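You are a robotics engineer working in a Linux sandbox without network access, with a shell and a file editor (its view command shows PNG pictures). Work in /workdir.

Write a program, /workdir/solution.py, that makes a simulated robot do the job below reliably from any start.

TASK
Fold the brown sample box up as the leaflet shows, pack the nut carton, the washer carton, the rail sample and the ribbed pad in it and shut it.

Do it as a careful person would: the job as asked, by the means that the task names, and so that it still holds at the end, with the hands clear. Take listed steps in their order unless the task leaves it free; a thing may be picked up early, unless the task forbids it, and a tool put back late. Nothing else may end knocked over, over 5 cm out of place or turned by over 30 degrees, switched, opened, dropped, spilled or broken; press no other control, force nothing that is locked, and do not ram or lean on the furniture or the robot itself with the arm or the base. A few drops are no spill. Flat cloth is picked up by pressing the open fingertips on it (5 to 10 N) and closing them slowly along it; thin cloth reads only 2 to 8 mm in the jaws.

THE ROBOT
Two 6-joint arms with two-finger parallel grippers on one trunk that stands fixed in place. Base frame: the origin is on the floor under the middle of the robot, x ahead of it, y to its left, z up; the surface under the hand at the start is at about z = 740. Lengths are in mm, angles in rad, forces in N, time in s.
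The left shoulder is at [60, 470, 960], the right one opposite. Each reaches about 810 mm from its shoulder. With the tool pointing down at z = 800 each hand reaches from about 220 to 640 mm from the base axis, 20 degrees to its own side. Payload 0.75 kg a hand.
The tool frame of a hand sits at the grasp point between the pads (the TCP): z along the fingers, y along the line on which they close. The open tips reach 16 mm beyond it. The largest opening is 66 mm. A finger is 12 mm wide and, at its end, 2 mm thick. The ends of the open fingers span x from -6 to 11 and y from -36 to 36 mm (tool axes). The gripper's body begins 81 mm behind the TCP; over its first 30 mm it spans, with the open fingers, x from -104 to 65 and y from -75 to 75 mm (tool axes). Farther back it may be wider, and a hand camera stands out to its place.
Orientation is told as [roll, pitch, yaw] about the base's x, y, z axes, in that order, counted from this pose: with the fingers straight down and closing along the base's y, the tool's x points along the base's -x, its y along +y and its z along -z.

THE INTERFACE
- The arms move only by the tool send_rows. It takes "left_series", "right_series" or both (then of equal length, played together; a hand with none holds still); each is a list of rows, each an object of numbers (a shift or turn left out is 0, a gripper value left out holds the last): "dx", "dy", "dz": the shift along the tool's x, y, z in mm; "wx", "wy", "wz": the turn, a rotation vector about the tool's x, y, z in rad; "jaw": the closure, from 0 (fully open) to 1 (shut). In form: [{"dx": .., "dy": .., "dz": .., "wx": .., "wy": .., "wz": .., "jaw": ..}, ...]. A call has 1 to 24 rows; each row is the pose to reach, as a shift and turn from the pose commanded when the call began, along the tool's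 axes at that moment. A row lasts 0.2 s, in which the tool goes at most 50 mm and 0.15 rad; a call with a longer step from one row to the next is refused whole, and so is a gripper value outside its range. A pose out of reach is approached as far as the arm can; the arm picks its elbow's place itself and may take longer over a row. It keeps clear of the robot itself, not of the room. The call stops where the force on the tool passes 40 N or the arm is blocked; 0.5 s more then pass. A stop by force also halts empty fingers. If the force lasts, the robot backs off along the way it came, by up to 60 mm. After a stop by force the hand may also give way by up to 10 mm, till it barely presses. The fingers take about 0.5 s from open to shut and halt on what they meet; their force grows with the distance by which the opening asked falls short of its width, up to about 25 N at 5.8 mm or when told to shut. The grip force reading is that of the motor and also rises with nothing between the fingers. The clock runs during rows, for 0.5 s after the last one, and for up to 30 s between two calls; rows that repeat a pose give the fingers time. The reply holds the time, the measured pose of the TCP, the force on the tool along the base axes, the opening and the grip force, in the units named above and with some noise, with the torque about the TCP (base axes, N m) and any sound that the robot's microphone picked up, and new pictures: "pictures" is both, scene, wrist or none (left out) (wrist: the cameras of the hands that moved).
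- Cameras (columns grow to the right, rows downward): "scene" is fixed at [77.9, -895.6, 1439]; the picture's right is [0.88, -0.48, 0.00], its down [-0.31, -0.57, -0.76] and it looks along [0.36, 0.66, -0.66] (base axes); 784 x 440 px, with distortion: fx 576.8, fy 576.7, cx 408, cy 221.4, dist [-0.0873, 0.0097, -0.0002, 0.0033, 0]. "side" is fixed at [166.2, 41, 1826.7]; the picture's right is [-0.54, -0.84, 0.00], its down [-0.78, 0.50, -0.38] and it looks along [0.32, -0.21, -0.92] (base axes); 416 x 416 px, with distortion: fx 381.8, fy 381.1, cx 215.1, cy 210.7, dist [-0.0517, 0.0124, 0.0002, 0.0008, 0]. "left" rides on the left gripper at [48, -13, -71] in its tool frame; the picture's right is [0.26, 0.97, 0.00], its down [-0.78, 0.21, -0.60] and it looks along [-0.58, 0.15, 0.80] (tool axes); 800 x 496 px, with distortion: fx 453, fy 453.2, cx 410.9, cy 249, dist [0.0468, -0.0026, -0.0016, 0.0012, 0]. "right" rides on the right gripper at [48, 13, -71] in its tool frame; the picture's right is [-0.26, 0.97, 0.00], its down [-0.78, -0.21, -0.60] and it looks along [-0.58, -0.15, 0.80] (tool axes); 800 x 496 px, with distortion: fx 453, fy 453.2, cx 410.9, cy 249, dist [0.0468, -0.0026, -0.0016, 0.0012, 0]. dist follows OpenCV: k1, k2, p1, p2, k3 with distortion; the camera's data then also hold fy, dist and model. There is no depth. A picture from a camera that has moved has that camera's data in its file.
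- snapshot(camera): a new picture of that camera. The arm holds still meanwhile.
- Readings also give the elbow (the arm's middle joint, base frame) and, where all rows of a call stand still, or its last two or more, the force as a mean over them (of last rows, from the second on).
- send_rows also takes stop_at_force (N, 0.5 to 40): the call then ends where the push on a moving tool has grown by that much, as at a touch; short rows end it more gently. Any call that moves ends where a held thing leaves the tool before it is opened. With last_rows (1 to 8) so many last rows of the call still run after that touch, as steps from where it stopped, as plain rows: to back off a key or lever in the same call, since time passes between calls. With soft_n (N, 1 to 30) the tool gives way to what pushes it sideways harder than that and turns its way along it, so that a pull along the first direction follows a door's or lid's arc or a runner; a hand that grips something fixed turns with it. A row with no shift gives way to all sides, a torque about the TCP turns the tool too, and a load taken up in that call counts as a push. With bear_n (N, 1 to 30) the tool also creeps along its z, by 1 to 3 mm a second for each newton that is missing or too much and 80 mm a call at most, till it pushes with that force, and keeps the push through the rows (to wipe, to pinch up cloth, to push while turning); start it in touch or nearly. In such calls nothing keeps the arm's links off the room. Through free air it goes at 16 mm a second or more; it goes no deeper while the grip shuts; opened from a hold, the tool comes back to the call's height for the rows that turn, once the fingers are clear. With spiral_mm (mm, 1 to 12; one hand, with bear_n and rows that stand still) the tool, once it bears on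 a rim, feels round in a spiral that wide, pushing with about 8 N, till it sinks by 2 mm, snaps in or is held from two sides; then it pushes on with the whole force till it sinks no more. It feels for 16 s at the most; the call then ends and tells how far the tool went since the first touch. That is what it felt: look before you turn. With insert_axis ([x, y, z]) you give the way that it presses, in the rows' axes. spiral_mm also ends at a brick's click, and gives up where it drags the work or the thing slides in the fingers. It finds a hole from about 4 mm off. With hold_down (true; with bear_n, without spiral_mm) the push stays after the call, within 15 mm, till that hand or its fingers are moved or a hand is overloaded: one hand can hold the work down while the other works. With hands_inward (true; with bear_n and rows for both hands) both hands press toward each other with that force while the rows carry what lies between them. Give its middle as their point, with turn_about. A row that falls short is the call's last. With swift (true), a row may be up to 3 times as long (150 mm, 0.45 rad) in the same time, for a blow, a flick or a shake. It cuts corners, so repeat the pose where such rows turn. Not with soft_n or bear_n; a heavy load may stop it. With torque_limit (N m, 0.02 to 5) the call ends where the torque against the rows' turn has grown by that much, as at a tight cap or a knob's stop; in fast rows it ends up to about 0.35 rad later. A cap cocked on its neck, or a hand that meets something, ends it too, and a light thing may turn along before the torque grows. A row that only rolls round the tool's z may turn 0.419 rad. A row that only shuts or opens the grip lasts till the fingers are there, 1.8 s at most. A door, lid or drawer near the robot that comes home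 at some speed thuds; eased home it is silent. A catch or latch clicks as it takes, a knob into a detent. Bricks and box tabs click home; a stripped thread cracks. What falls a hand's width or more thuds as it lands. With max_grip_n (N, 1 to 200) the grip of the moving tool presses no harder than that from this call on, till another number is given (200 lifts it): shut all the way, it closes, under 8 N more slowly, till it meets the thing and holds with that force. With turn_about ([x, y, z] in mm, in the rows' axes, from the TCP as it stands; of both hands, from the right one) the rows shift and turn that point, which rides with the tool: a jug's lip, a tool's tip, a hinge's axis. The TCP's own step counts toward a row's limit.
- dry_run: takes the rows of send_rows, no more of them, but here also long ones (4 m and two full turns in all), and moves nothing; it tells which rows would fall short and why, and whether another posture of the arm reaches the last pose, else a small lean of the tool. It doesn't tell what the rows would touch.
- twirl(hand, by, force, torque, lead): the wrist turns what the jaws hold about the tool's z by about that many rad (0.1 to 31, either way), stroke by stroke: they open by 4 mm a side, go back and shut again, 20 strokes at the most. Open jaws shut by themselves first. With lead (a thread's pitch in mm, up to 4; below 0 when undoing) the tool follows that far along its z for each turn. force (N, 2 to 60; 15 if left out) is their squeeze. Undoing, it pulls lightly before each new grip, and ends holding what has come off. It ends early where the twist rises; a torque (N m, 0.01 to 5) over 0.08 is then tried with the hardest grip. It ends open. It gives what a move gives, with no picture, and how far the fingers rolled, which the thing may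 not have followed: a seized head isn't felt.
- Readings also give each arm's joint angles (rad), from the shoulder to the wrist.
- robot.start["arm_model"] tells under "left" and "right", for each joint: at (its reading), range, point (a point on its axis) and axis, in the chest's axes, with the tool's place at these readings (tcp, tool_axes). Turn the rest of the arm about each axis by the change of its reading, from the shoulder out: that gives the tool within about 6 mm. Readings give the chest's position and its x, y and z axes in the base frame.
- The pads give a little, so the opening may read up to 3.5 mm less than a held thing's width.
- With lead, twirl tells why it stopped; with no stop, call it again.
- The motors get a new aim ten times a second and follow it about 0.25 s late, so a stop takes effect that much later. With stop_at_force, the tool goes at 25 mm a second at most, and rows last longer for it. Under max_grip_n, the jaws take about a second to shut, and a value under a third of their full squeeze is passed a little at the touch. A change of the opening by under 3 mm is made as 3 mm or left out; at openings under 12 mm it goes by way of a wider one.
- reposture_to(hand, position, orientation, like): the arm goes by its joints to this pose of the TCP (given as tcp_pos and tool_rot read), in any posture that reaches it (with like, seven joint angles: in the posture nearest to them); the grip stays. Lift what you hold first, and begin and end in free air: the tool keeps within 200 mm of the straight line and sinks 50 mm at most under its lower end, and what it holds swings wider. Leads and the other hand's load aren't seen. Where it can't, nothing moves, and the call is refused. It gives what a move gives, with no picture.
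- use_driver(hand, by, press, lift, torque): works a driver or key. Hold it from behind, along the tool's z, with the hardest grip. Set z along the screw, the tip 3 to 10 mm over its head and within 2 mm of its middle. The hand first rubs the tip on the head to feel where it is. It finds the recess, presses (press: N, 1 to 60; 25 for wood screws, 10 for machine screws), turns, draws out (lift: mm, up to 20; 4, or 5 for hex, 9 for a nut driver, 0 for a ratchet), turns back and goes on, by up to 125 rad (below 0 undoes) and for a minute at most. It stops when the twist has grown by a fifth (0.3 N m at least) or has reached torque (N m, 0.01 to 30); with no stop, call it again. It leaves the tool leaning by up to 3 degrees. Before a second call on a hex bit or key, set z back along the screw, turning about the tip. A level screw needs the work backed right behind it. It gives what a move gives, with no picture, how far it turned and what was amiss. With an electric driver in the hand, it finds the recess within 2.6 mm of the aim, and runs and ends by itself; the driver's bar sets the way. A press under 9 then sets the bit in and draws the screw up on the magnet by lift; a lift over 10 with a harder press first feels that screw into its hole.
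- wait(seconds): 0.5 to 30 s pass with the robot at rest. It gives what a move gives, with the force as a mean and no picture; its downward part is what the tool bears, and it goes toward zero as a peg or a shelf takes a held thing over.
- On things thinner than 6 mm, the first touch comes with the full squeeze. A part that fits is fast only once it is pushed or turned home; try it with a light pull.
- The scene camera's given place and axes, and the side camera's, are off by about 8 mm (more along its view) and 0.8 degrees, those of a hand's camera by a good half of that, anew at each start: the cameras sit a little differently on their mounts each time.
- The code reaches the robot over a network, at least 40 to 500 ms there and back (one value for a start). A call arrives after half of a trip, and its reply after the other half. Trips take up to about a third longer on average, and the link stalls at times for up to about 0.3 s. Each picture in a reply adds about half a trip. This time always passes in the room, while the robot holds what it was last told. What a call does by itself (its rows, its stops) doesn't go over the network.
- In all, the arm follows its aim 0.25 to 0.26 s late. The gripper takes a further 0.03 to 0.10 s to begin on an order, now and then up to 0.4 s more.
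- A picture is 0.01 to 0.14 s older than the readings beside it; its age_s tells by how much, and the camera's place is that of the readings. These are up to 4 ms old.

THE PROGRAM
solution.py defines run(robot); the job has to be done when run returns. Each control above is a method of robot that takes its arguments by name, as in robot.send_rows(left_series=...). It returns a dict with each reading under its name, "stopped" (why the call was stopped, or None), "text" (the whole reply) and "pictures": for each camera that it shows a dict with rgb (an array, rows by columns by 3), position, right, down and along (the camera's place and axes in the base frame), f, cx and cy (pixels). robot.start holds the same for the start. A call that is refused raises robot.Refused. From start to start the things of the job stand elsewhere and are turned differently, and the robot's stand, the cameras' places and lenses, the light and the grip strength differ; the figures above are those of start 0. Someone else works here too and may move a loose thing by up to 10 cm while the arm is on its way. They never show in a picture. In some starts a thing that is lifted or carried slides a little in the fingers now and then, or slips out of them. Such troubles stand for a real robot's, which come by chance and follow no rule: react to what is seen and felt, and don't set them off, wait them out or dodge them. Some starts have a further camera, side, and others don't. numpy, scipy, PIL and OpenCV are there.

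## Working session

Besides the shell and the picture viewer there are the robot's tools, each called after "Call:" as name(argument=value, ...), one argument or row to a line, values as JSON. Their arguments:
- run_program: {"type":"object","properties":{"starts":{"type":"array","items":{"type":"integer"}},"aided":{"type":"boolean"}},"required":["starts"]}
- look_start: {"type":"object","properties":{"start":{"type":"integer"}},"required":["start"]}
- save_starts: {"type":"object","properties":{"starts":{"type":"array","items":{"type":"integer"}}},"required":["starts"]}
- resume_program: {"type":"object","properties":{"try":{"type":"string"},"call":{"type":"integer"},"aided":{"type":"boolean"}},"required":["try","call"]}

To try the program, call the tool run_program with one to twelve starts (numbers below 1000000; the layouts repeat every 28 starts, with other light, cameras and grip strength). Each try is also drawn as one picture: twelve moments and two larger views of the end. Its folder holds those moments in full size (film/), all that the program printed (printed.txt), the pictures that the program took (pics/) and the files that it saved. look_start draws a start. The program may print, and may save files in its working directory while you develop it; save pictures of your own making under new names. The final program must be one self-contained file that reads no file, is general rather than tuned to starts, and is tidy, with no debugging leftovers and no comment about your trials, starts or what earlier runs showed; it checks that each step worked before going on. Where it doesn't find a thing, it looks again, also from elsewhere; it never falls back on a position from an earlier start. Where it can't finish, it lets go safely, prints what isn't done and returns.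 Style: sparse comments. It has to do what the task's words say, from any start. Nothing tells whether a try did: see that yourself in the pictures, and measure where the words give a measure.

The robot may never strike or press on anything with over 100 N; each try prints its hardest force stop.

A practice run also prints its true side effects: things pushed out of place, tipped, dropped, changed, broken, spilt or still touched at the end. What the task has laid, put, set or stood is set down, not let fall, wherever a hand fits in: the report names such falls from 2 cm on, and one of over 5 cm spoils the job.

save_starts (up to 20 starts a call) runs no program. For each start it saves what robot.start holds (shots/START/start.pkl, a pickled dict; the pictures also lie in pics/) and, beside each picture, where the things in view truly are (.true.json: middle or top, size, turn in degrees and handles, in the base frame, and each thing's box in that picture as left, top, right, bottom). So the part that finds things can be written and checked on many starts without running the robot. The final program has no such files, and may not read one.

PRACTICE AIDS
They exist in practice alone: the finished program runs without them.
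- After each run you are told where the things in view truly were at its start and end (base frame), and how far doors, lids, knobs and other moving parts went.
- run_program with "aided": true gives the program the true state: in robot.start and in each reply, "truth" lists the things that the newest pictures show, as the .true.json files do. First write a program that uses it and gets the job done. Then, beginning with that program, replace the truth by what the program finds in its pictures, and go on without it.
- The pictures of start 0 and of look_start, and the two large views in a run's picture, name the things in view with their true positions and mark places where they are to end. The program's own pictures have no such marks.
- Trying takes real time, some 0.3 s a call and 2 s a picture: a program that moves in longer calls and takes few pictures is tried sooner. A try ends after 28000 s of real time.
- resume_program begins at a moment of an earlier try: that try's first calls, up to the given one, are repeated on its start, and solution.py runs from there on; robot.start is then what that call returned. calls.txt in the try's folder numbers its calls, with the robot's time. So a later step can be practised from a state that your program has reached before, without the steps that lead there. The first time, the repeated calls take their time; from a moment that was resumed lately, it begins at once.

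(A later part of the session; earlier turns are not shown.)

```bash
cd /workdir && sed -n 260,500p src/f_job.py
```

```text
    def check_held(self):
        if not self.holding():
            raise Trouble(f'the {self.held.item.name} is not in the fingers')

    def set_down(self, target, floor=0.0):
        """Lower the held item till it rests at the target, let go and draw back."""
        hand, item, _, _, offset = self.held
        at = TABLE.local(target.frame.point(grip_point(target) + floor * Z) - hand.aim[1] @ offset)
        self.arms.move(TABLE, {hand: [Way(at + 26 * Z)]}, step=12, hold=1, carrying=True)
        self.check_held()
        self.arms.move(TABLE, {hand: [Way(at + 22 * Z), Way(at + 10 * Z)]}, step=6, carrying=True)
        self.arms.move(TABLE, {hand: [Way(at), Way(force=-2 * Z)]}, step=4, hold=1)
        self.arms.move(TABLE, {hand: [Way(width=min(hand.opening + 10, OPEN))]}, hold=3)
        self.held = None
        self.set_place(item, target)
        self.arms.move(TABLE, {hand: [Way(at + 25 * Z, force=NO_FORCE), Way(at + 70 * Z)]}, step=10)

    def carry(self, target, axes, floor=0.0):
        """Carry the held item low over the table, rising only where the box asks for it."""
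        hand = self.held.hand
        if floor:
            track = np.linspace(hand.aim[0], target.frame.point(50 * Z), 30)
            low = track[(abs(self.box.local(track)[:, :2] - (0, 95)) > (200, 255)).any(1)]
            if len(low):
                self.arms.move(TABLE, {hand: [Way(TABLE.local(low[-1]))]}, step=25, carrying=True)
        height = 88 if floor or self.in_box(self.held.item) else 45
        self.travel(hand, target.frame.point(height * Z), axes, height, step=25, carrying=True)
        self.set_down(target, floor)

    def work_frame(self):
        x, y, yaw = WORK_POSE
        return Frame(x, y * self.box.flip, yaw * self.box.flip, self.box.flip)

    def off_place(self):
        """How far the box is from the working place, by its shift or by how far its turn swings the lid."""
        gap = self.box.gap(self.work_frame())
        return max(norm(gap[:2]), 200 * abs(gap[2]))

    def slide_frames(self):
        gap = self.box.gap(self.work_frame())
        return [self.box.moved(t * gap) for t in np.linspace(0, 1, 9)]

    def box_distance(self):
        """How far each cell of the table is from the box and from its way to the working place."""
        return distance_to(sum(map(blank_print, self.slide_frames())))

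    def edge_distance(self):
        table = np.zeros(MAP_X.shape, np.uint8)
        fill_hull(table, np.argwhere(cv2.erode(self.free.astype(np.uint8), np.ones((9, 9))))[:, ::-1])
        return distance_to(1 - table)

    def needs_parking(self, item):
        place = self.places[item]
        in_the_way = self.box_distance()[cells(place.frame.point(edge_points(place.size)))].min() < 26
        return in_the_way or self.grasp_for(item, True).strain > 5

    def parking(self, hand, item, grasp):
        """A free spot near by, clear of the box and easy to reach, and the tool's axes there."""
        place, room, box = self.places[item], self.room(item), self.box_distance()
        spots = np.stack([MAP_X, MAP_Y, np.full_like(MAP_X, TABLE_Z)], -1)[::2, ::2].reshape(-1, 3)
        reach = norm((spots - hand.shoulder)[:, :2], axis=1)
        spots = spots[(reach > 300) & (reach < 560) & (spots[:, 1] * hand.side < -60) & (spots[:, 0] > 290)]
        options, in_way, inland = [], partial(lid_in_way, self.work_frame()), self.edge_distance()[cells(spots)]
        for swing in np.radians([0, 30, -30, 60, -60, 90, -90]):
            body = cells(spots[:, None] + edge_points(place.size) @ (turn(swing * Z) @ place.frame.axes).T)
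            fingers = cells(spots[:, None] + np.outer([-42, 42], turn(swing * Z) @ grasp.axes[:, 1]))
            slack = np.min([room[body].min(1) - 16, box[body].min(1) - 34, room[fingers].min(1) - 8], 0)
            merit = slack.clip(max=12) + 0.07 * inland.clip(max=150)
            merit -= 0.04 * norm(spots - place.frame.origin, axis=1) + 2 * abs(swing)
            options += [(merit[k], spots[k], swing) for k in np.argsort(-merit)[:240:6] if slack[k] > -10]
        for _, spot, swing in sorted(options, key=lambda option: -option[0]):
            axes = turn(swing * Z) @ grasp.axes
            q, parked = hand.joints(spot, axes), place._replace(frame=Frame(*spot[:2], place.frame.pose[2] + swing))
            if (q[4] > 0.2 and abs(q[5]) < 2.8 and abs(q[5] - hand.joints(*grasp[:2])[5]) < 2.5
                    and clearance(spot, axes, TABLE, PLATFORM) > 10
                    and choose_grasp(hand, parked, self.packing_lean(hand), room, in_way).strain < 1):
                return parked, axes
        raise Trouble(f'there is no free spot for the {item.name}')

    def park(self, hand, item, grasp):
        parked, axes = self.parking(hand, item, grasp)
        self.grip(hand, item, grasp)
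        self.carry(parked, axes)

    def clear_way(self):
        """Set the samples that lie in the box's way, or are hard to reach, on a better spot."""
        for item in ITEMS:
            if item in self.places and self.needs_parking(item):
                for _ in range(TRIES):
                    hand, grasp = self.approach(item)
                    if not self.needs_parking(item):
                        break
                    self.park(hand, item, grasp)
                self.rise(hand, 150)

    def gap_in_box(self, item, spots, half):
        """How far a rectangle with these half sides keeps from the packed items, for each spot in the box."""
        gaps = [np.full(len(spots), 99.0)]
        for other in self.packed:
            if other != item:
                points = self.box.local(self.places[other].frame.point(edge_points(self.places[other].size)))
                gaps.append((abs(spots[:, None] - points[:, :2]) - half).max(2).min(1))
        return np.min(gaps, 0)

    def slot(self, item):
        """The item's own place in the box, shifted as far as the packed items ask."""
        size, (u, v) = self.places[item].size, SLOTS[item.name]
        half = np.array([size[1], size[0]]) / 2
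        spots = np.mgrid[-66:67:2.0, -66:67:2.0].reshape(2, -1).T + INSIDE_MIDDLE
        rim = (INSIDE_HALF - half - abs(spots - INSIDE_MIDDLE)).min(1)
        gap = np.minimum(self.gap_in_box(item, spots, half), self.gap_in_box(item, spots, (half[0] + 8, 8)) + 4)
        merit = np.minimum(np.minimum(gap, 10), rim + 10) - 0.1 * norm(spots - INSIDE_MIDDLE - (u, v * self.box.flip), axis=1)
        place = self.box.point((*spots[merit.argmax()], 0))
        return self.places[item]._replace(frame=Frame(*place[:2], self.box.pose[2] + np.pi / 2))

    def lies_well(self, item):
        """Whether the item lies in the box, clear of the others and of the lid's wings and flap."""
        place = self.places[item]
        points = self.box.local(place.frame.point(edge_points(place.size)))[:, :2]
        inner = [self.places[other].frame.local(self.box.point(np.pad(points, ((0, 0), (0, 1)))))
                 for other in self.packed]
        overlaps = [(np.divide(self.places[other].size[:2], 2) - abs(p[:, :2])).min(1).max()
                    for other, p in zip(self.packed, inner)]
        return (abs(points - INSIDE_MIDDLE) < INSIDE_HALF + (13, 7)).all() and max(overlaps, default=0) < 6

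    def within_grip(self, item):
        return self.grasp_for(item, True).strain < 45

    def put_in(self, item):
        for _ in range(TRIES):
            hand, grasp = self.approach(item)
            if grasp.strain <= 5 or self.in_box(item):
                break
            self.park(hand, item, grasp)
        else:
            raise Trouble(f'the {item.name} cannot be gripped squarely')
        target, sign = self.slot(item), 1 if hand is self.aft else -1
        self.grip(hand, item, grasp)
        self.carry(target, self.box.tool(tool(-90 * sign, 0, sign * self.packing_lean(hand))), CARD)

    def pack(self, item):
        if self.unsure:
            self.make_way(self.fore)
            self.look(self.fore, FRONT_VIEW)
        self.locate(item)
        if not self.in_box(item) or item in self.fallen and self.within_grip(item):
            self.put_in(item)
        for tries in range(TRIES):
            self.make_way(self.fore)
            self.rise(self.fore, 120)
            spot = self.box.local(self.places[item].frame.origin)
            view = self.look(self.fore, Way(spot + [0, -45, 130], tool(90, 0, -5), OPEN))
            if not self.note_item(item, [view], self.box.origin, 130):
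                self.search(item)
            # What lies untidily but cannot be gripped again is left for the lid to tell.
            if self.in_box(item) and (self.lies_well(item) or tries > 1 or not self.within_grip(item)):
                self.packed.append(item)
                return
            self.put_in(item)
        raise Trouble(f'the {item.name} is not in the box')

    # ------------------------------------------------------------ bringing the blank within reach

    def drag(self):
        """Slide the box to the working place under the fingertips of both hands."""
        frames = self.slide_frames()
        edge = max(MAP_X[self.free.sum(1) > 60].min() + 45, 285)
        spots = {self.fore: [(u, v) for v in (-152, -100, -55, 0) for u in (0, 55, -55)],
                 self.aft: [(u, v) for v in (245, 220, 195, 165) for u in (0, 40, 70, -60)]}
        if any(self.angles.values()):
            spots = {self.fore: [(0, 30)], self.aft: [(0, 220)]}
        down, touch, slide, up = {}, {}, {}, {}
        for hand, sign in ((self.fore, -1), (self.aft, 1)):
            spot = max(((u, v, CARD) for u, v in spots[hand]),
                       key=lambda p: min(frames[0].point(p)[0], frames[-1].point(p)[0], edge))
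            track = np.array([TABLE.local(frame.point(spot)) for frame in frames])
            axes = max((frames[-1].tool(tool(90, 0, lean * sign)) for lean in (15, 5, -8)),
                       key=lambda axes: min(0.45, *(hand.joints(p, axes)[4] for p in TABLE.point(track))))
            pulls = 5 * unit(np.gradient(track, axis=0))
            self.rise(hand, 90)
            down[hand] = [Way(track[0] + 90 * Z, axes, 10, NO_FORCE, 0), Way(track[0] + 10 * Z)]
            touch[hand] = [Way(track[0]), Way(force=-5 * Z)]
            slide[hand] = list(zip(track, pulls))
            up[hand] = [Way(force=NO_FORCE), Way(track[-1] + 15 * Z)]
        self.arms.move(TABLE, down)
        self.arms.move(TABLE, touch, step=4, hold=1)
        self.bear_down(touch, 16)
        presses = {hand: hand.force for hand in slide}
        self.arms.move(TABLE, {hand: [Way(p, force=presses[hand] + pull) for p, pull in slide[hand]] for hand in slide},
                       step=40, hold=2)
        self.arms.move(TABLE, {hand: [Way(force=presses[hand])] + up[hand] for hand in up}, step=8)
        self.free |= blank_print(self.box) * (MAP_X > edge - 45) > 0
        self.box = frames[-1]

    def view_blank(self, count):
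        views = []
        for hand in self.arms.hands:
            self.rise(hand, 90)
        for (fore_at, fore_leans), (aft_at, aft_leans) in zip(FORE_VIEWS[:count], AFT_VIEWS):
            self.move({self.fore: [Way(fore_at, tool(*fore_leans), OPEN)],
                       self.aft: [Way(aft_at, tool(*aft_leans), OPEN)]}, hold=1)
            views += [self.arms.view(hand) for hand in self.arms.hands]
        if not self.calibrate(views):
            self.calibrate(self.survey())

    def place_blank(self):
        for _ in range(6):
            if self.off_place() < 9:
                break
            self.clear_way()
            self.drag()
            self.view_blank(1)
        if self.off_place() > 25:
            raise Trouble('the flat box could not be brought within reach')
        self.clear_way()
        self.view_blank(4)

    def stand_clear(self):
        """Lift both hands, and slide the box back if the folding has shifted it."""
        for _ in range(TRIES):
            for hand in self.arms.hands:
                self.rise(hand, 100)
            if self.off_place() < 16 or self.angles['back wall'] > 10:
                return
            self.drag()
            for hand in self.arms.hands:
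                self.rise(hand, 100)
            self.move({self.aft: [LID_VIEW]})
            self.look(self.fore, FRONT_VIEW)
```

```bash
cd /workdir && cat src/g_fold.py src/z_dev.py src/zz_exp.py
```

```text
    # ------------------------------------------------------------ folding

    def hold(self, hand, u, v, axes, width):
        """Press the box down on the table."""
        self.move({hand: [Way((u, v, 90), axes, width, NO_FORCE, 0), Way((u, v, 10))]})
        self.move({hand: [Way((u, v, CARD)), Way(force=-8 * Z)]}, step=3)
        self.bear_down([hand], 25)
        self.holder = hand

    def bracing(self, hand, push):
        """The waypoint at which a holding hand adds that push to its pressing."""
        return Way(force=hand.force[2] * Z + push)

    def lift(self, hand, hinge, out, length, axes, finger, top, squeezes, effort):
        """Raise a flat panel by pressing a finger's pad against its cut edge."""
        if self.off_place() > 28:
            raise Trouble('the box has slid away')
        holder, edge, top, (first, last) = hand.mate, hinge + length * out, top + 4 * effort, squeezes
        self.move({hand: [Way(edge + 6 * out + 75 * Z, axes, OPEN, NO_FORCE, finger), Way(edge + 6 * out + 10 * Z)]})
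        shift = self.touch(hand, edge + 4 * out)
        self.move({hand: [Way(edge + shift, force=-first * out - 2 * Z)], holder: [self.bracing(holder, 9.5 * out)]}, step=2)
        steps = np.linspace((3, 2, first), (top, 2 + (first - last) / 2, last), 12)
        self.move({hand: [arc(hinge + shift, out, a, length, *forces) for a, *forces in steps]}, step=length / 16)
        self.move({hand: [Way(edge + 7 * out + 0.85 * length * np.sin(np.radians(top)) * Z, force=NO_FORCE)],
                   holder: [self.bracing(holder, 0)]}, step=8)
        self.rise(hand, 70)

    def bend(self, hand, hinge, out, length, axes, width, finger, seconds, angle):
        """Reach under a raised panel and push it past its place, since the card springs back."""
        under = [hinge + a * out + z * Z for a, z in ((length + 7, 0.62 * length), (length + 7, 7.5), (length - 2, 7.5),
                                                      (0.78 * length, 0.33 * length), (0.49 * length, 0.58 * length))]
        radius = 0.74 * length
        self.move({hand: [Way(under[0] + 50 * Z, axes, width, NO_FORCE, finger), Way(under[0])]})
        self.move({hand: [Way(at) for at in under[1:]]}, step=6)
        self.move({hand: [arc(hinge, out, a, radius, 3) for a in np.linspace(65, angle, 7)]}, step=6)
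        if seconds:
            self.arms.wait(seconds)
        ways = [arc(hinge, out, a, radius) for a in np.linspace(angle - 10, 0.5 * angle - 8, 4)]
        self.move({hand: ways + [Way(hinge + 0.75 * length * out + 78 * Z)]}, step=10)

    def fold(self, hand, name, view, lift_it, bend_it, angle, least):
        """Lift and bend a panel, harder each time, till it stays at the least angle asked for."""
        lifts, bends, low = 0, 0, True
        while self.angles[name] < least:
            if lifts + bends == 2 * TRIES:
                raise Trouble(f'the {name if isinstance(name, str) else name[0]} does not stay folded')
            low = self.angles[name] < (20 if low else 40)
            self.unsure = [name] + [other for other in PANELS if PANELS[other].parent == name and not low]
            if low and lift_it:
                lift_it(effort=min(lifts, 3))
                lifts += 1
            else:
                bend_it(min(angle + 3 * bends ** 2, angle + 20, 170))
                bends += 1
            self.look(hand, view)

    def hold_floor(self, hand, v=22):
        """Hold the floor with one hand, after the other has made way."""
        sign = 1 if hand is self.aft else -1
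        self.stand_clear()
        self.move({self.fore: [FRONT_VIEW], self.aft: [LID_VIEW]})
        self.hold(hand, 0, v * sign, tool(90, 0, (26.5 + v / 4) * sign), 20)

    def fold_sides(self):
        self.hold_floor(self.aft)
        self.look(self.fore, FRONT_VIEW)
        for s in (1, -1):
            hinge, axes = PANELS['side', s].hinge, tool(90, 8 * s, -16 - 6 * s)
            self.fold(self.fore, ('side', s), SIDE_VIEWS[s],
                      partial(self.lift, self.fore, hinge - 5 * V, s * U, 48.6, axes, -s, 60, (12, 12)),
                      partial(self.bend, self.fore, hinge - 40 * V, s * U, 48.6, axes, OPEN, -s, 15), 153 + 4 * s, 83)

    def push_ear(self, hand, s, end, past):
        corner, axes = np.array([100 * s, 73.3 * end, 0]), tool(90, 3 * s, 30 * end)

        def way(angle, push=0.0, radius=42, height=13):
            along, round_ = heading(angle, end * V, -s * U), heading(angle + 90, end * V, -s * U)
            at = corner + radius * along + height * Z - 4 * abs(np.sin(np.radians(angle))) * round_
            return Way(at, axes, OPEN, push * round_, -s)

        self.move({hand: [way(-40, 0, 47, 80), way(-40, 0, 47)]})
        self.move({hand: [way(a, min(a / 40, 3)) for a in np.linspace(0, past, 10)]}, step=7)
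        self.arms.wait(8)
        self.move({hand: [way(90), way(50), way(50, 0, 50, 75)]}, step=12)
        # Turning the ear in bends its side outward a little.
        self.move({hand: [Way((125 * s, 40 * end, 75)), Way((125 * s, 40 * end, 30))]})
        self.move({hand: [Way((96 * s, 40 * end, 30), force=-2 * s * U)]}, step=5)
        self.move({hand: [Way((115 * s, 40 * end, 30), force=NO_FORCE), Way((115 * s, 40 * end, 80))]}, step=8)

    def fold_ears(self):
        """A back ear that sticks out over the back wall would jam it."""
        for hand, end, kind, view in ((self.fore, -1, 'front ear', FRONT_VIEW), (self.aft, 1, 'back ear', BACK_VIEW)):
            if not hand.mate.force.any():
                self.hold_floor(hand.mate)
                self.look(hand, view)
            for s in (-1, 1):
                past, least = (135, 77) if end < 0 else (136 + 7 * s, 83)
                self.fold(hand, (kind, s), view, None, partial(self.push_ear, hand, s, end), past, least)

    def raise_front(self):
        """Stand the front panel up, crease its top and let it spring back."""
        hand, holder, hinge = self.fore, self.aft, PANELS['front wall'].hinge
        self.move({hand: [Way((0, -190, 80), tool(0, 0, -30), OPEN, NO_FORCE, -1), Way((0, -188, 12), tool(0, 0, -45))]})
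        shift = self.touch(hand, (0, -186, 0))
        self.move({hand: [Way((0, -185, 4) + shift, force=NO_FORCE), Way((0, -163, 4) + shift)]}, step=8)
        steps = ((10, 86), (25, 85), (40, 84), (55, 76), (70, 72), (80, 72), (90, 72))
        self.move({hand: [arc(hinge, -V, a, r, 2) for a, r in steps], holder: [self.bracing(holder, -2 * V)]}, step=7)
        self.move({hand: [Way((0, -69, 71), force=(0, 7, -3)), Way((0, -60, 65), force=(0, 7, -6))],
                   holder: [self.bracing(holder, -5 * V)]}, step=3)
        # Pressed against the ears, the wall would swing them under the inner wall; so the rest is done from above.
        steps = ((-64, 62, 45, 7), (-62, 55, 42, 9), (-60, 48, 36, 10), (-57, 41, 30, 10))
        self.move({hand: [Way((0, v, z), tool(0, 0, -lean), force=-press * Z) for v, z, lean, press in steps],
                   holder: [self.bracing(holder, 0)]}, step=2.5)
        self.arms.wait(5)
        self.move({hand: [Way((0, -60, 55), force=NO_FORCE), Way((0, -70, 68)), Way((0, -100, 68)), Way((0, -135, 55)),
                          Way((0, -160, 70))]}, step=8)
        self.angles['front wall'] = 50

    def roll_front(self):
        """Roll the inner wall over the ears between the two fingers."""
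        hand, holder, hinge = self.fore, self.aft, PANELS['front wall'].hinge
        self.move({hand: [Way((0, -165, 75), tool(0, 0, -45), OPEN, NO_FORCE, -1), Way((0, -135, 25))]})
        steps = ((35, 42, 45, 0), (55, 42, 46, 3), (65, 42, 48, 3), (76, 41, 50, 3), (87, 40, 50, 3))
        self.move({hand: [arc(hinge, -V, a, r, push)._replace(axes=tool(0, 0, -lean)) for a, r, lean, push in steps],
                   holder: [self.bracing(holder, -2 * V)]}, step=5)
        steps = ((38, 46, 46, 2, 0), (30, 28, 44, 1, 2), (21, 14, 40, 1, 3), (13, 4, 36, 1, 3))
        for z, lean, width, push, press in steps:
            self.move({hand: [Way((0, -79, z), tool(0, 0, -lean), width, (0, push, -press))]}, step=4, twist=0.07)

    def latch_front(self):
        """Pinch the tabs over their slots, lifting them off the floor, then ease the pinch so that they can drop in."""
        hand, holder = self.fore, self.aft
        for lean in (0, 5, -6, 8):
            self.move({hand: [Way((0, -79, 9), tool(0), min(hand.opening + 8, 34), -2 * Z, -1)],
                       holder: [self.bracing(holder, 3 * V)]}, step=4, twist=0.07, hold=1, max_grip_n=200)
            self.move({hand: [Way((0, -73, 13), width=10, force=2 * Z, finger=0), Way((0, -73, 16), width=0, force=3 * Z)]},
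                      step=2, hold=6)
            if hand.opening < 12:
                self.move({hand: [Way()]}, hold=2, max_grip_n=5)
                self.move({hand: [Way((0, -74, 11), tool(0, 0, lean), force=-4 * Z)]}, step=2, twist=0.05, hold=4)
            if self.arms.clicks >= 2:
                break
        self.move({hand: [Way(width=30, force=NO_FORCE)], holder: [self.bracing(holder, 0)]}, hold=2, max_grip_n=200)
        self.rise(hand, 95)

    def fold_front(self):
        hand = self.fore
        self.hold_floor(self.aft, 33)
        for tries in range(3 * TRIES):
            clicked = self.arms.clicks >= 2
            self.angles.update({'wall top': 80, 'inner wall': 99} if clicked else {'inner wall': 0})
            self.unsure = ['front wall'] if clicked else ['front wall', 'wall top']
            self.look(hand, FRONT_VIEW if clicked else FRONT_VIEW._replace(at=(0, -210, 150)))
            wall, top = self.angles['front wall'], self.angles['wall top']
            if wall > 82 and clicked:
                self.angles['front wall'] = 90
                return
            if wall < 20 and top < 10:
                self.lift(hand, -126.1 * V, -V, 50, tool(0, 0, -12), -1, 48, (12, 3), min(tries, 3))
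            elif wall < 82 and top < 60:
                self.raise_front()
            else:
                self.roll_front()
                self.latch_front()
        raise Trouble('the front wall does not latch')

    def crease_lid(self):
        """Turn the wings and the flap in while the table still backs the lid."""
        hand = self.aft
        self.stand_clear()
        self.move({hand: [LID_VIEW], self.fore: [Way((0, 0, 130), tool(90, 0, -20), 40)]})
        self.hold(self.fore, 0, 150, tool(90, 0, -41), 58)
        self.look(hand, LID_VIEW)
        for s in (1, -1):
            hinge, axes = PANELS['wing', s].hinge, tool(90, 3 * s, 24)
            self.fold(hand, ('wing', s), WING_VIEWS[s],
                      partial(self.lift, hand, hinge + 182 * V, s * U, 39.6, axes, -s, 69 - 9 * s, (12, 10 + 2 * s)),
                      partial(self.bend, hand, hinge + 218 * V, s * U, 39.6, axes, OPEN, -s, 8), 159, 88)
        # A flap that is bent only part way presses on the front wall, and that keeps the lid shut.
        hinge = PANELS['flap'].hinge
        self.fold(hand, 'flap', LID_VIEW, partial(self.lift, hand, hinge, V, 39.3, tool(0, 0, 8), 1, 60, (12, 12)),
                  partial(self.bend, hand, hinge, V, 39.3, tool(0, 0, 22), 30, 1, 0), 115, 51)

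    def raise_lid(self):
        """Slide a finger under the flap's fold, and stand the back wall up by the lid."""
        hand, holder = self.aft, self.fore
        self.move({hand: [Way((0, 325, 200), tool(0, 0, 38), OPEN, NO_FORCE, 1), Way((0, 320, 90)), Way((0, 312, 14))]})
        self.move({hand: [Way((0, 284, 5))]}, step=8)
        shift = self.touch(hand, (0, 276, 0))
        self.move({hand: [Way(266 * V + shift, force=(0, -6, -1))], holder: [self.bracing(holder, 4 * V)]}, step=3)
        self.move({hand: [Way((0, 250, 5), tool(0, 0, 45), force=NO_FORCE)], holder: [self.bracing(holder, 0)]}, step=4)
        self.move({hand: [lid_way(wall, 17, 120) for wall in (5, 15, 30, 45, 60, 75, 85, 90)]}, step=10)
        self.move({hand: [lid_way(75, 10, 120, 0), lid_way(60, 0, 120, 0), Way((0, 235, 195)), Way((0, 330, 225))]}, step=12)

    def fold_back(self):
        self.stand_clear()
        self.move({self.fore: [Way((0, 0, 130), tool(90, 0, -15)), Way((0, -10, 130), tool(-90, 0, -15))]})
        self.hold(self.fore, 0, -15, tool(-90, 0, -15), 50)
        self.look(self.aft, LID_VIEW)
        if self.angles['back wall'] < 20:
            self.unsure = ['back wall', 'lid']
            self.raise_lid()
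            self.look(self.aft, LID_VIEW)
        self.rise(self.fore, 100)
        self.look(self.fore, FRONT_VIEW)
        if self.angles['back wall'] < 20:
            raise Trouble('the back wall does not stay up')

    def tuck_lid(self):
        """Swing the lid over from behind, and guide its flap in behind the front wall."""
        fore, aft = self.fore, self.aft

        def behind(wall, lid, radius):
            return lid_way(wall, lid, radius)._replace(axes=tool(90, 0, 55 - 0.15 * max(lid - 10, 0)))

        start = lid_way(25, 0, 122, 0).at
        self.move({aft: [Way((0, 330, 225), tool(90, 0, 55), 50, NO_FORCE, 0), Way(start + 70 * V + 40 * Z), Way(start)],
                   fore: [Way((0, -70, 110), tool(-90, 0, -35), 60, NO_FORCE, 0), Way((0, -70, 57))]})
        self.move({fore: [Way((0, -70, 51), force=-3 * Z)]}, step=3)
        self.bear_down([fore], 14)
        self.move({aft: [behind(50, 8, 122), behind(70, 10, 122), behind(85, 12, 110), behind(90, 30, 85)]}, step=10)
        self.move({aft: [behind(90, 42, 70), behind(90, 54, 60)]}, step=6)
        self.move({fore: [Way(force=NO_FORCE), Way((0, -85, 62)), Way((0, -130, 95)),
                          Way((0, -130, 150), tool(0, 0, -10), 42, finger=1)]})
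        self.move({aft: [behind(90, 58, 60)]}, step=8)
        self.move({fore: [Way((0, -22, 162))]})
        self.move({fore: [corner_way(50, 62, 0), corner_way(60, 62, 0)]}, step=6)
        self.move({aft: [Way((0, 40, 100), force=NO_FORCE), Way((0, 100, 70), tool(90, 0, 35)), Way((0, 100, 38))]})
        self.move({aft: [Way((0, 81, 38), force=-V)]}, step=4)
        for lid, flap, push in ((63, 80, 1), (66, 95, 2), (70, 105, 2.5), (75, 105, 2.5), (79, 102, 2.5)):
            self.move({fore: [corner_way(lid, flap, push)], aft: [Way(force=-(push + 0.5) * V)]}, step=3, twist=0.07)
        self.move({fore: [Way((0, -44, 74), tool(0, 0, -12), 48, -Z)], aft: [Way(force=-V)]}, step=10)

    def shut(self):
        fore, aft = self.fore, self.aft
        self.look(fore, FRONT_VIEW)
        if self.angles['lid'] < 72:
            self.unsure = ['back wall', 'lid']
            self.tuck_lid()
        else:
            self.move({fore: [Way((0, -44, 125), tool(0, 0, -12), 48, NO_FORCE, 1), Way((0, -44, 90))]})
        self.move({fore: [Way((0, -46, 51), force=-5 * Z)]}, step=4)
        self.arms.wait(10)
        if aft.force.any():
            self.move({aft: [Way((0, 100, 45), force=NO_FORCE), Way((0, 250, 150))]}, step=15)
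        self.rise(fore, 110)
        self.angles['flap'], self.unsure = 86, ['back wall', 'lid']
        self.look(fore, FRONT_VIEW)
        if self.angles['back wall'] + self.angles['lid'] < 173:
            raise Trouble('the lid does not stay shut')

    # ------------------------------------------------------------ the whole job

    def let_go(self):
        """Set down what is held, take the pressure off and lift both hands."""
        self.arms.wait(0.5)
        if self.angles['back wall'] > 10:
            self.unsure = ['back wall', 'lid']
        if self.held:
            hand, item, origin, axes, _ = self.held
            if self.holding():
                self.arms.move(TABLE, {hand: [Way(width=GRIP_WIDTH)]})
                self.carry(origin, axes, CARD * self.in_box(item))
            else:
                self.fallen.add(item)
                self.set_place(item, Sighting(Frame(*hand.aim[0][:2]), item.size, 0))
        self.held = None
        if self.holder and self.holder.aim[0][2] < TABLE_Z + 12:
            self.bear_down([self.holder], 18)
        for hand in sorted(self.arms.hands, key=lambda hand: hand is self.holder):
            self.arms.move(TABLE, {hand: [Way(force=NO_FORCE, finger=0)]})
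            if hand.width < OPEN - 1 and hand.opening > hand.width + 1.5:
                self.arms.move(TABLE, {hand: [Way(width=min(hand.opening + 12, OPEN))]}, hold=3, max_grip_n=200)
            if hand.aim[0][2] < TABLE_Z + 100:
                self.arms.move(TABLE, {hand: [Way(TABLE.local(hand.aim[0] - 60 * hand.aim[1][:, 2]))]}, step=12)
            self.rise(hand, 130)
            if hand.astray() > 11:
                hand.infer_command()
                self.rise(hand, 130)

    def attempt(self, name, step):
        for _ in range(TRIES):
            try:
                step()
                return True
            except self.troubles as trouble:
                print(f'{name}: {trouble}')
            for _ in range(2):
                with suppress(*self.troubles):
                    self.let_go()
                    break
        return False

    def steps(self):
        return [('find the box', self.find_things), ('slide the flat box within reach', self.place_blank),
                ('fold the sides up', self.fold_sides), ('turn the ears in', self.fold_ears),
                ('roll the front wall over', self.fold_front), ('crease the wings and the flap', self.crease_lid),
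                ('fold the back wall up', self.fold_back),
                *((f'pack the {item.name}', partial(self.pack, item)) for item in ITEMS),
                ('shut the lid', self.shut)]


def run(robot):
    job = Job(robot)
    steps = job.steps()
    for k, (name, step) in enumerate(steps):
        if not job.attempt(name, step):
            print('Not done:', ', '.join(name for name, _ in steps[k:]))
            return
    print('The box is folded, packed and shut.')
# ================================================================ DEV
import pickle, sys, traceback, time
np.set_printoptions(precision=1, suppress=True, linewidth=200)
LOG = open('out.txt', 'w')
def say(*a): print(*a, file=LOG, flush=True)
NAMES = {'left side': ('side', -1), 'right side': ('side', 1), 'left front ear': ('front ear', -1), 'right front ear': ('front ear', 1),
         'left back ear': ('back ear', -1), 'right back ear': ('back ear', 1), 'left lid wing': ('wing', -1), 'right lid wing': ('wing', 1), 'lid flap': 'flap'}
def caller():
    out = []
    for f in traceback.extract_stack():
        if f.name not in ('move', 'send', 'call', 'caller', 'view', 'run', 'wait', '<module>', '<listcomp>', 'spy_view', 'wrapper') and f.filename == caller.__code__.co_filename: out.append(f'{f.name}:{f.lineno}')
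    return out[-1] if out else '-'
class Spy:
    def __init__(s, robot): s.robot = robot; s.start = robot.start; s.log = []; s.ang = {}; s.things = {}; s.job = None; s.views = []; s.t = 0; s.note(robot.start)
    def note(s, r):
        t = r.get('truth'); o = []
        for x in (t['things'] if isinstance(t, dict) else t or []):
            n = x['name'][17:]; old = s.things.get(x['name']); s.things[x['name']] = x
            if 'now' in x:
                if abs(x['now'] - s.ang.get(n, 0)) > 1.5: o.append(f"{n}={x['now']:.0f}"); s.ang[n] = x['now']
            elif x['name'] in ('brown sample box', 'nut carton', 'washer carton', 'rail sample', 'ribbed pad', 'leaflet'):
                k = f"{x['name'].split()[-1 if x['name'][0] == 'b' else 0]} {[int(c) for c in x['centre']]} {x.get('yaw', 0):.0f}/{x.get('tilt')}"
                if k != s.ang.get(x['name']): o.append(k); s.ang[x['name']] = k
        if o: say('      truth', ', '.join(o))
    def __getattr__(s, name):
        if name == 'Refused': return s.robot.Refused
        def call(**k):
            r = getattr(s.robot, name)(**k); s.t = r.get('time_s', s.t)
            d = {a: b for a, b in r.items() if a != 'pictures'}; d['call'] = name; d['pictures'] = {c: {a: b for a, b in p.items() if a != 'rgb'} for c, p in r.get('pictures', {}).items()}
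            if s.job: d['sent'] = {h.name: h.sent for h in s.job.arms.hands}; d['slack'] = {h.name: h.slack for h in s.job.arms.hands}
            s.log.append(d)
            for l in r['text'].split('\n'):
                if l and not re.match(r'(stop|time_s|left_|right_|chest |taken|\w+ joints allow)', l): say('   !', l[:200])
            if r.get('stopped'): say('   STOP', r['stopped'][:100])
            s.note(r); return r
        return call
def spy_on(robot):
    spy = Spy(robot); move, view = Arms.move, Arms.view
    def wrapper(arms, frame, paths, **k):
        try: move(arms, frame, paths, **k)
        finally:
            o = []
            for h in paths:
                p, R = h.tip(); o.append(f"{h.name[0]} {frame.local(h.aim[0] + h.aim[1][:, 1] * h.finger * h.width / 2).round()} lag {(p - h.aim[0]) @ frame.axes} w{h.opening}")
                if spy.log: spy.log[-1].setdefault('qerr', {})[h.name] = (h.joints(p, R) - h.joints(*h.aim), h.joints(*h.aim), h.slack, h.force, h.lag(h.links(h.joints(*h.aim))[0][3]))
            say(f'#{len(spy.log)} {caller()} t={spy.t}', ' | '.join(o))
    def spy_view(arms, hand):
        v = view(arms, hand); j = spy.job; v.n = len(spy.log)
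        spy.views.append(dict(n=v.n, hand=hand.name, opening=hand.opening, offsets=hand.offsets, mount_error=hand.mount_error, green=hand.green, box=j.box and (*j.box.pose, j.box.flip), angles=dict(j.angles), things=dict(spy.things), by=caller()))
        return v
    Arms.move, Arms.view = wrapper, spy_view
    return spy
def report(job):
    say('CAL box', job.box.pose[:2], np.degrees(job.box.pose[2]).round(1), job.box.flip, 'sightings', len(job.calibration.sightings), 'mounts', len(job.calibration.mounts))
    for h in job.arms.hands: say('   ', h.name, h.offsets.round(3).tolist(), h.mount_error[:3], np.degrees(h.mount_error[3:]))
def dump_state(job):
    A = job.arms; hs = {h.name: {k: v for k, v in vars(h).items() if k != 'mate'} for h in A.hands}
    fr = lambda f: (*f.pose, f.flip)
    return dict(hands=hs, box=fr(job.box), angles=dict(job.angles), unsure=list(job.unsure), free=np.packbits(job.free), clicks=A.clicks,
                places={i.name: (fr(s.frame), s.size) for i, s in job.places.items()}, packed=[i.name for i in job.packed], t=0)
def load_state(robot, spy, S):
    job = Job.__new__(Job); A = Arms.__new__(Arms); A.robot = spy; A.clicks = S['clicks']; hs = []
    for n in ('left', 'right'): h = Hand.__new__(Hand); vars(h).update({'drift': np.zeros(6), 'felt': np.zeros(3), **S['hands'][n]}); hs.append(h)
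    A.left, A.right = A.hands = tuple(hs); A.left.mate, A.right.mate = A.right, A.left
    init = Arms.__new__; keep = Arms.__init__
    Arms.__new__ = staticmethod(lambda c, r: A); Arms.__init__ = lambda s, r: None
    job.__init__(spy); Arms.__init__ = keep
    by = {i.name: i for i in ITEMS}
    job.box = Frame(*S['box']); job.angles = S['angles']; job.unsure = S['unsure']; job.free = np.unpackbits(S['free'])[:MAP_X.size].reshape(MAP_X.shape) > 0
    job.places = {by[n]: Sighting(Frame(*f), size, 1) for n, (f, size) in S['places'].items()}; job.packed = [by[n] for n in S['packed']]
    job.fore, job.aft = (A.right, A.left)[::job.box.flip]
    return job
STATE = None
import builtins
def print(*a, **k):
    if 'file' in k: return builtins.print(*a, **k)
    builtins.print(*a); say('PRINT', *a)
    if sys.exc_info()[0]: say('   at', ' '.join(f'{f.name}:{f.lineno}' for f in traceback.extract_tb(sys.exc_info()[2])))
def run(robot):
    spy = spy_on(robot); spy.states = {}
    if STATE:
        import base64, zlib
        S = pickle.loads(zlib.decompress(base64.b64decode(STATE))); job = spy.job = load_state(robot, spy, S); spy.log = [{}] * S['n']
    else: job = spy.job = Job(spy)
    try: experiment(job, spy)
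    except Exception: say(traceback.format_exc())
    finally: pickle.dump(dict(log=spy.log, views=spy.views, states=spy.states, final={h.name: (h.offsets, h.mount_error) for h in job.arms.hands}), open('log.pkl', 'wb'))
def watch(job, spy):
    look = job.look
    def wrapper(hand, way):
        unknown = job.unsure; view = look(hand, way); T = {NAMES.get(k[17:], k[17:]): v.get('now') for k, v in spy.things.items()}; fl = lambda n: (n[0], n[1] * job.box.flip) if isinstance(n, tuple) else n
        say('LOOK', len(spy.log), job.box.pose[:2], np.degrees(job.box.pose[2]).round(1), ' '.join(f"{''.join(map(str, n))}={a:.0f}/{T.get(fl(n)) or 0:.0f}{'?' * (n in unknown)}" for n, a in job.angles.items() if n in unknown or abs(a - (T.get(fl(n)) or a)) > 5.5))
        spy.states[len(spy.log)] = dump_state(job)
        return view
    job.look = wrapper
    note = job.note_item
    def noted(item, views, *a):
        ok = note(item, views, *a); t = spy.things.get(item.name, {}); s = job.places.get(item)
        if len(views) == 1 or not ok: say('SEE', len(spy.log), item.name, ok and f"{s.frame.pose[:2]} {np.degrees(s.frame.pose[2]):.0f} {s.size} {s.score:.2f}", t.get('centre'), t.get('yaw'))
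        return ok
    job.note_item = noted
def steps(job, spy, first=0, last=99):
    for k, (name, step) in list(enumerate(job.steps()))[first:last]:
        say('STEP', k, name, len(spy.log))
        if job.box: spy.states[len(spy.log)] = dump_state(job)
        if not job.attempt(name, step): print('Not done', name); return
        if k == 0: report(job); say({i.name: s.frame.pose[:2].round() for i, s in job.places.items()})
    print('done', spy.t)
def experiment(job, spy):
    watch(job, spy); steps(job, spy)
```

```bash
cd /workdir && cat > final.sh <<'EOF'
cat /workdir/src/[a-y]_*.py > /workdir/solution.py; python3 -m py_compile /workdir/solution.py
EOF
sh final.sh && wc solution.py && awk 'length > 120' solution.py | wc -l && python3 -m pyflakes solution.py 2>&1 | head; cat lk.sh sh.sh ev.sh; ls runs | tail -5
```

```text
 1653 10200 83415 solution.py
10
python3.13: No module named pyflakes
# lk.sh run: one line per step with the looks
for d in $(ls -d /workdir/runs/$1*); do echo "== $(basename $d)"; grep "^STEP\|^LOOK\|^PRINT\|STOP\|^   !\|^SEE.*False\| grip:\|drag:" $d/out.txt | sed 's/^LOOK \([0-9]*\) \[[^]]*\] [-0-9.]* */L\1:/; s/^STEP \([0-9]*\) .*/\nS\1/; s/^#[0-9]* grip:.*/g/; s/^#[0-9]* drag:.*/d/; s/front ear/fe/g; s/back ear/be/g; s/front wall/fw/g; s/back wall/bw/g; s/wall top/top/g; s/inner wall/in/g; s/^   ! //; s/ (the readings.*//; s/sound: //' | cut -c1-90 | tr '\n' ' ' | sed 's/ S\([0-9]\)/\nS\1/g; s/g g g g/G/g; s/d d d d d/D/g; s/  */ /g' | cut -c1-${2:-420}; echo; done
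# sh.sh run from to: compact log
d=$(ls -d /workdir/runs/$1* | tail -1); sed -n "${2:-1},${3:-60}p" $d/out.txt | sed 's/ | [lr] .*//; s/ t=[0-9.]*//; s/      truth/   T/; s/ (the readings.*//; s/\. \+/ /g; s/\.\]/]/; s/\[ \+/[/g' | cut -c1-${4:-140}
# ev.sh run: item events
d=$(ls -d /workdir/runs/$1* | tail -1); grep "^STEP\|^PRINT\|STOP\|^SEE\|truth.*\(nut\|washer\|rail\|ribbed\|box\) \[\|^Trace\|Error" $d/out.txt | sed 's/      truth/ T/; s/ (the readings.*//; s/\.0\b//g; s/ (\(62, 42, 19\|80, 20, 20\|45, 45, 18\))//; s/ carton\| sample\| pad//g' | cut -c1-${2:-110}
064_start162
064_start163
064_start164
064_start167
065_start156
```

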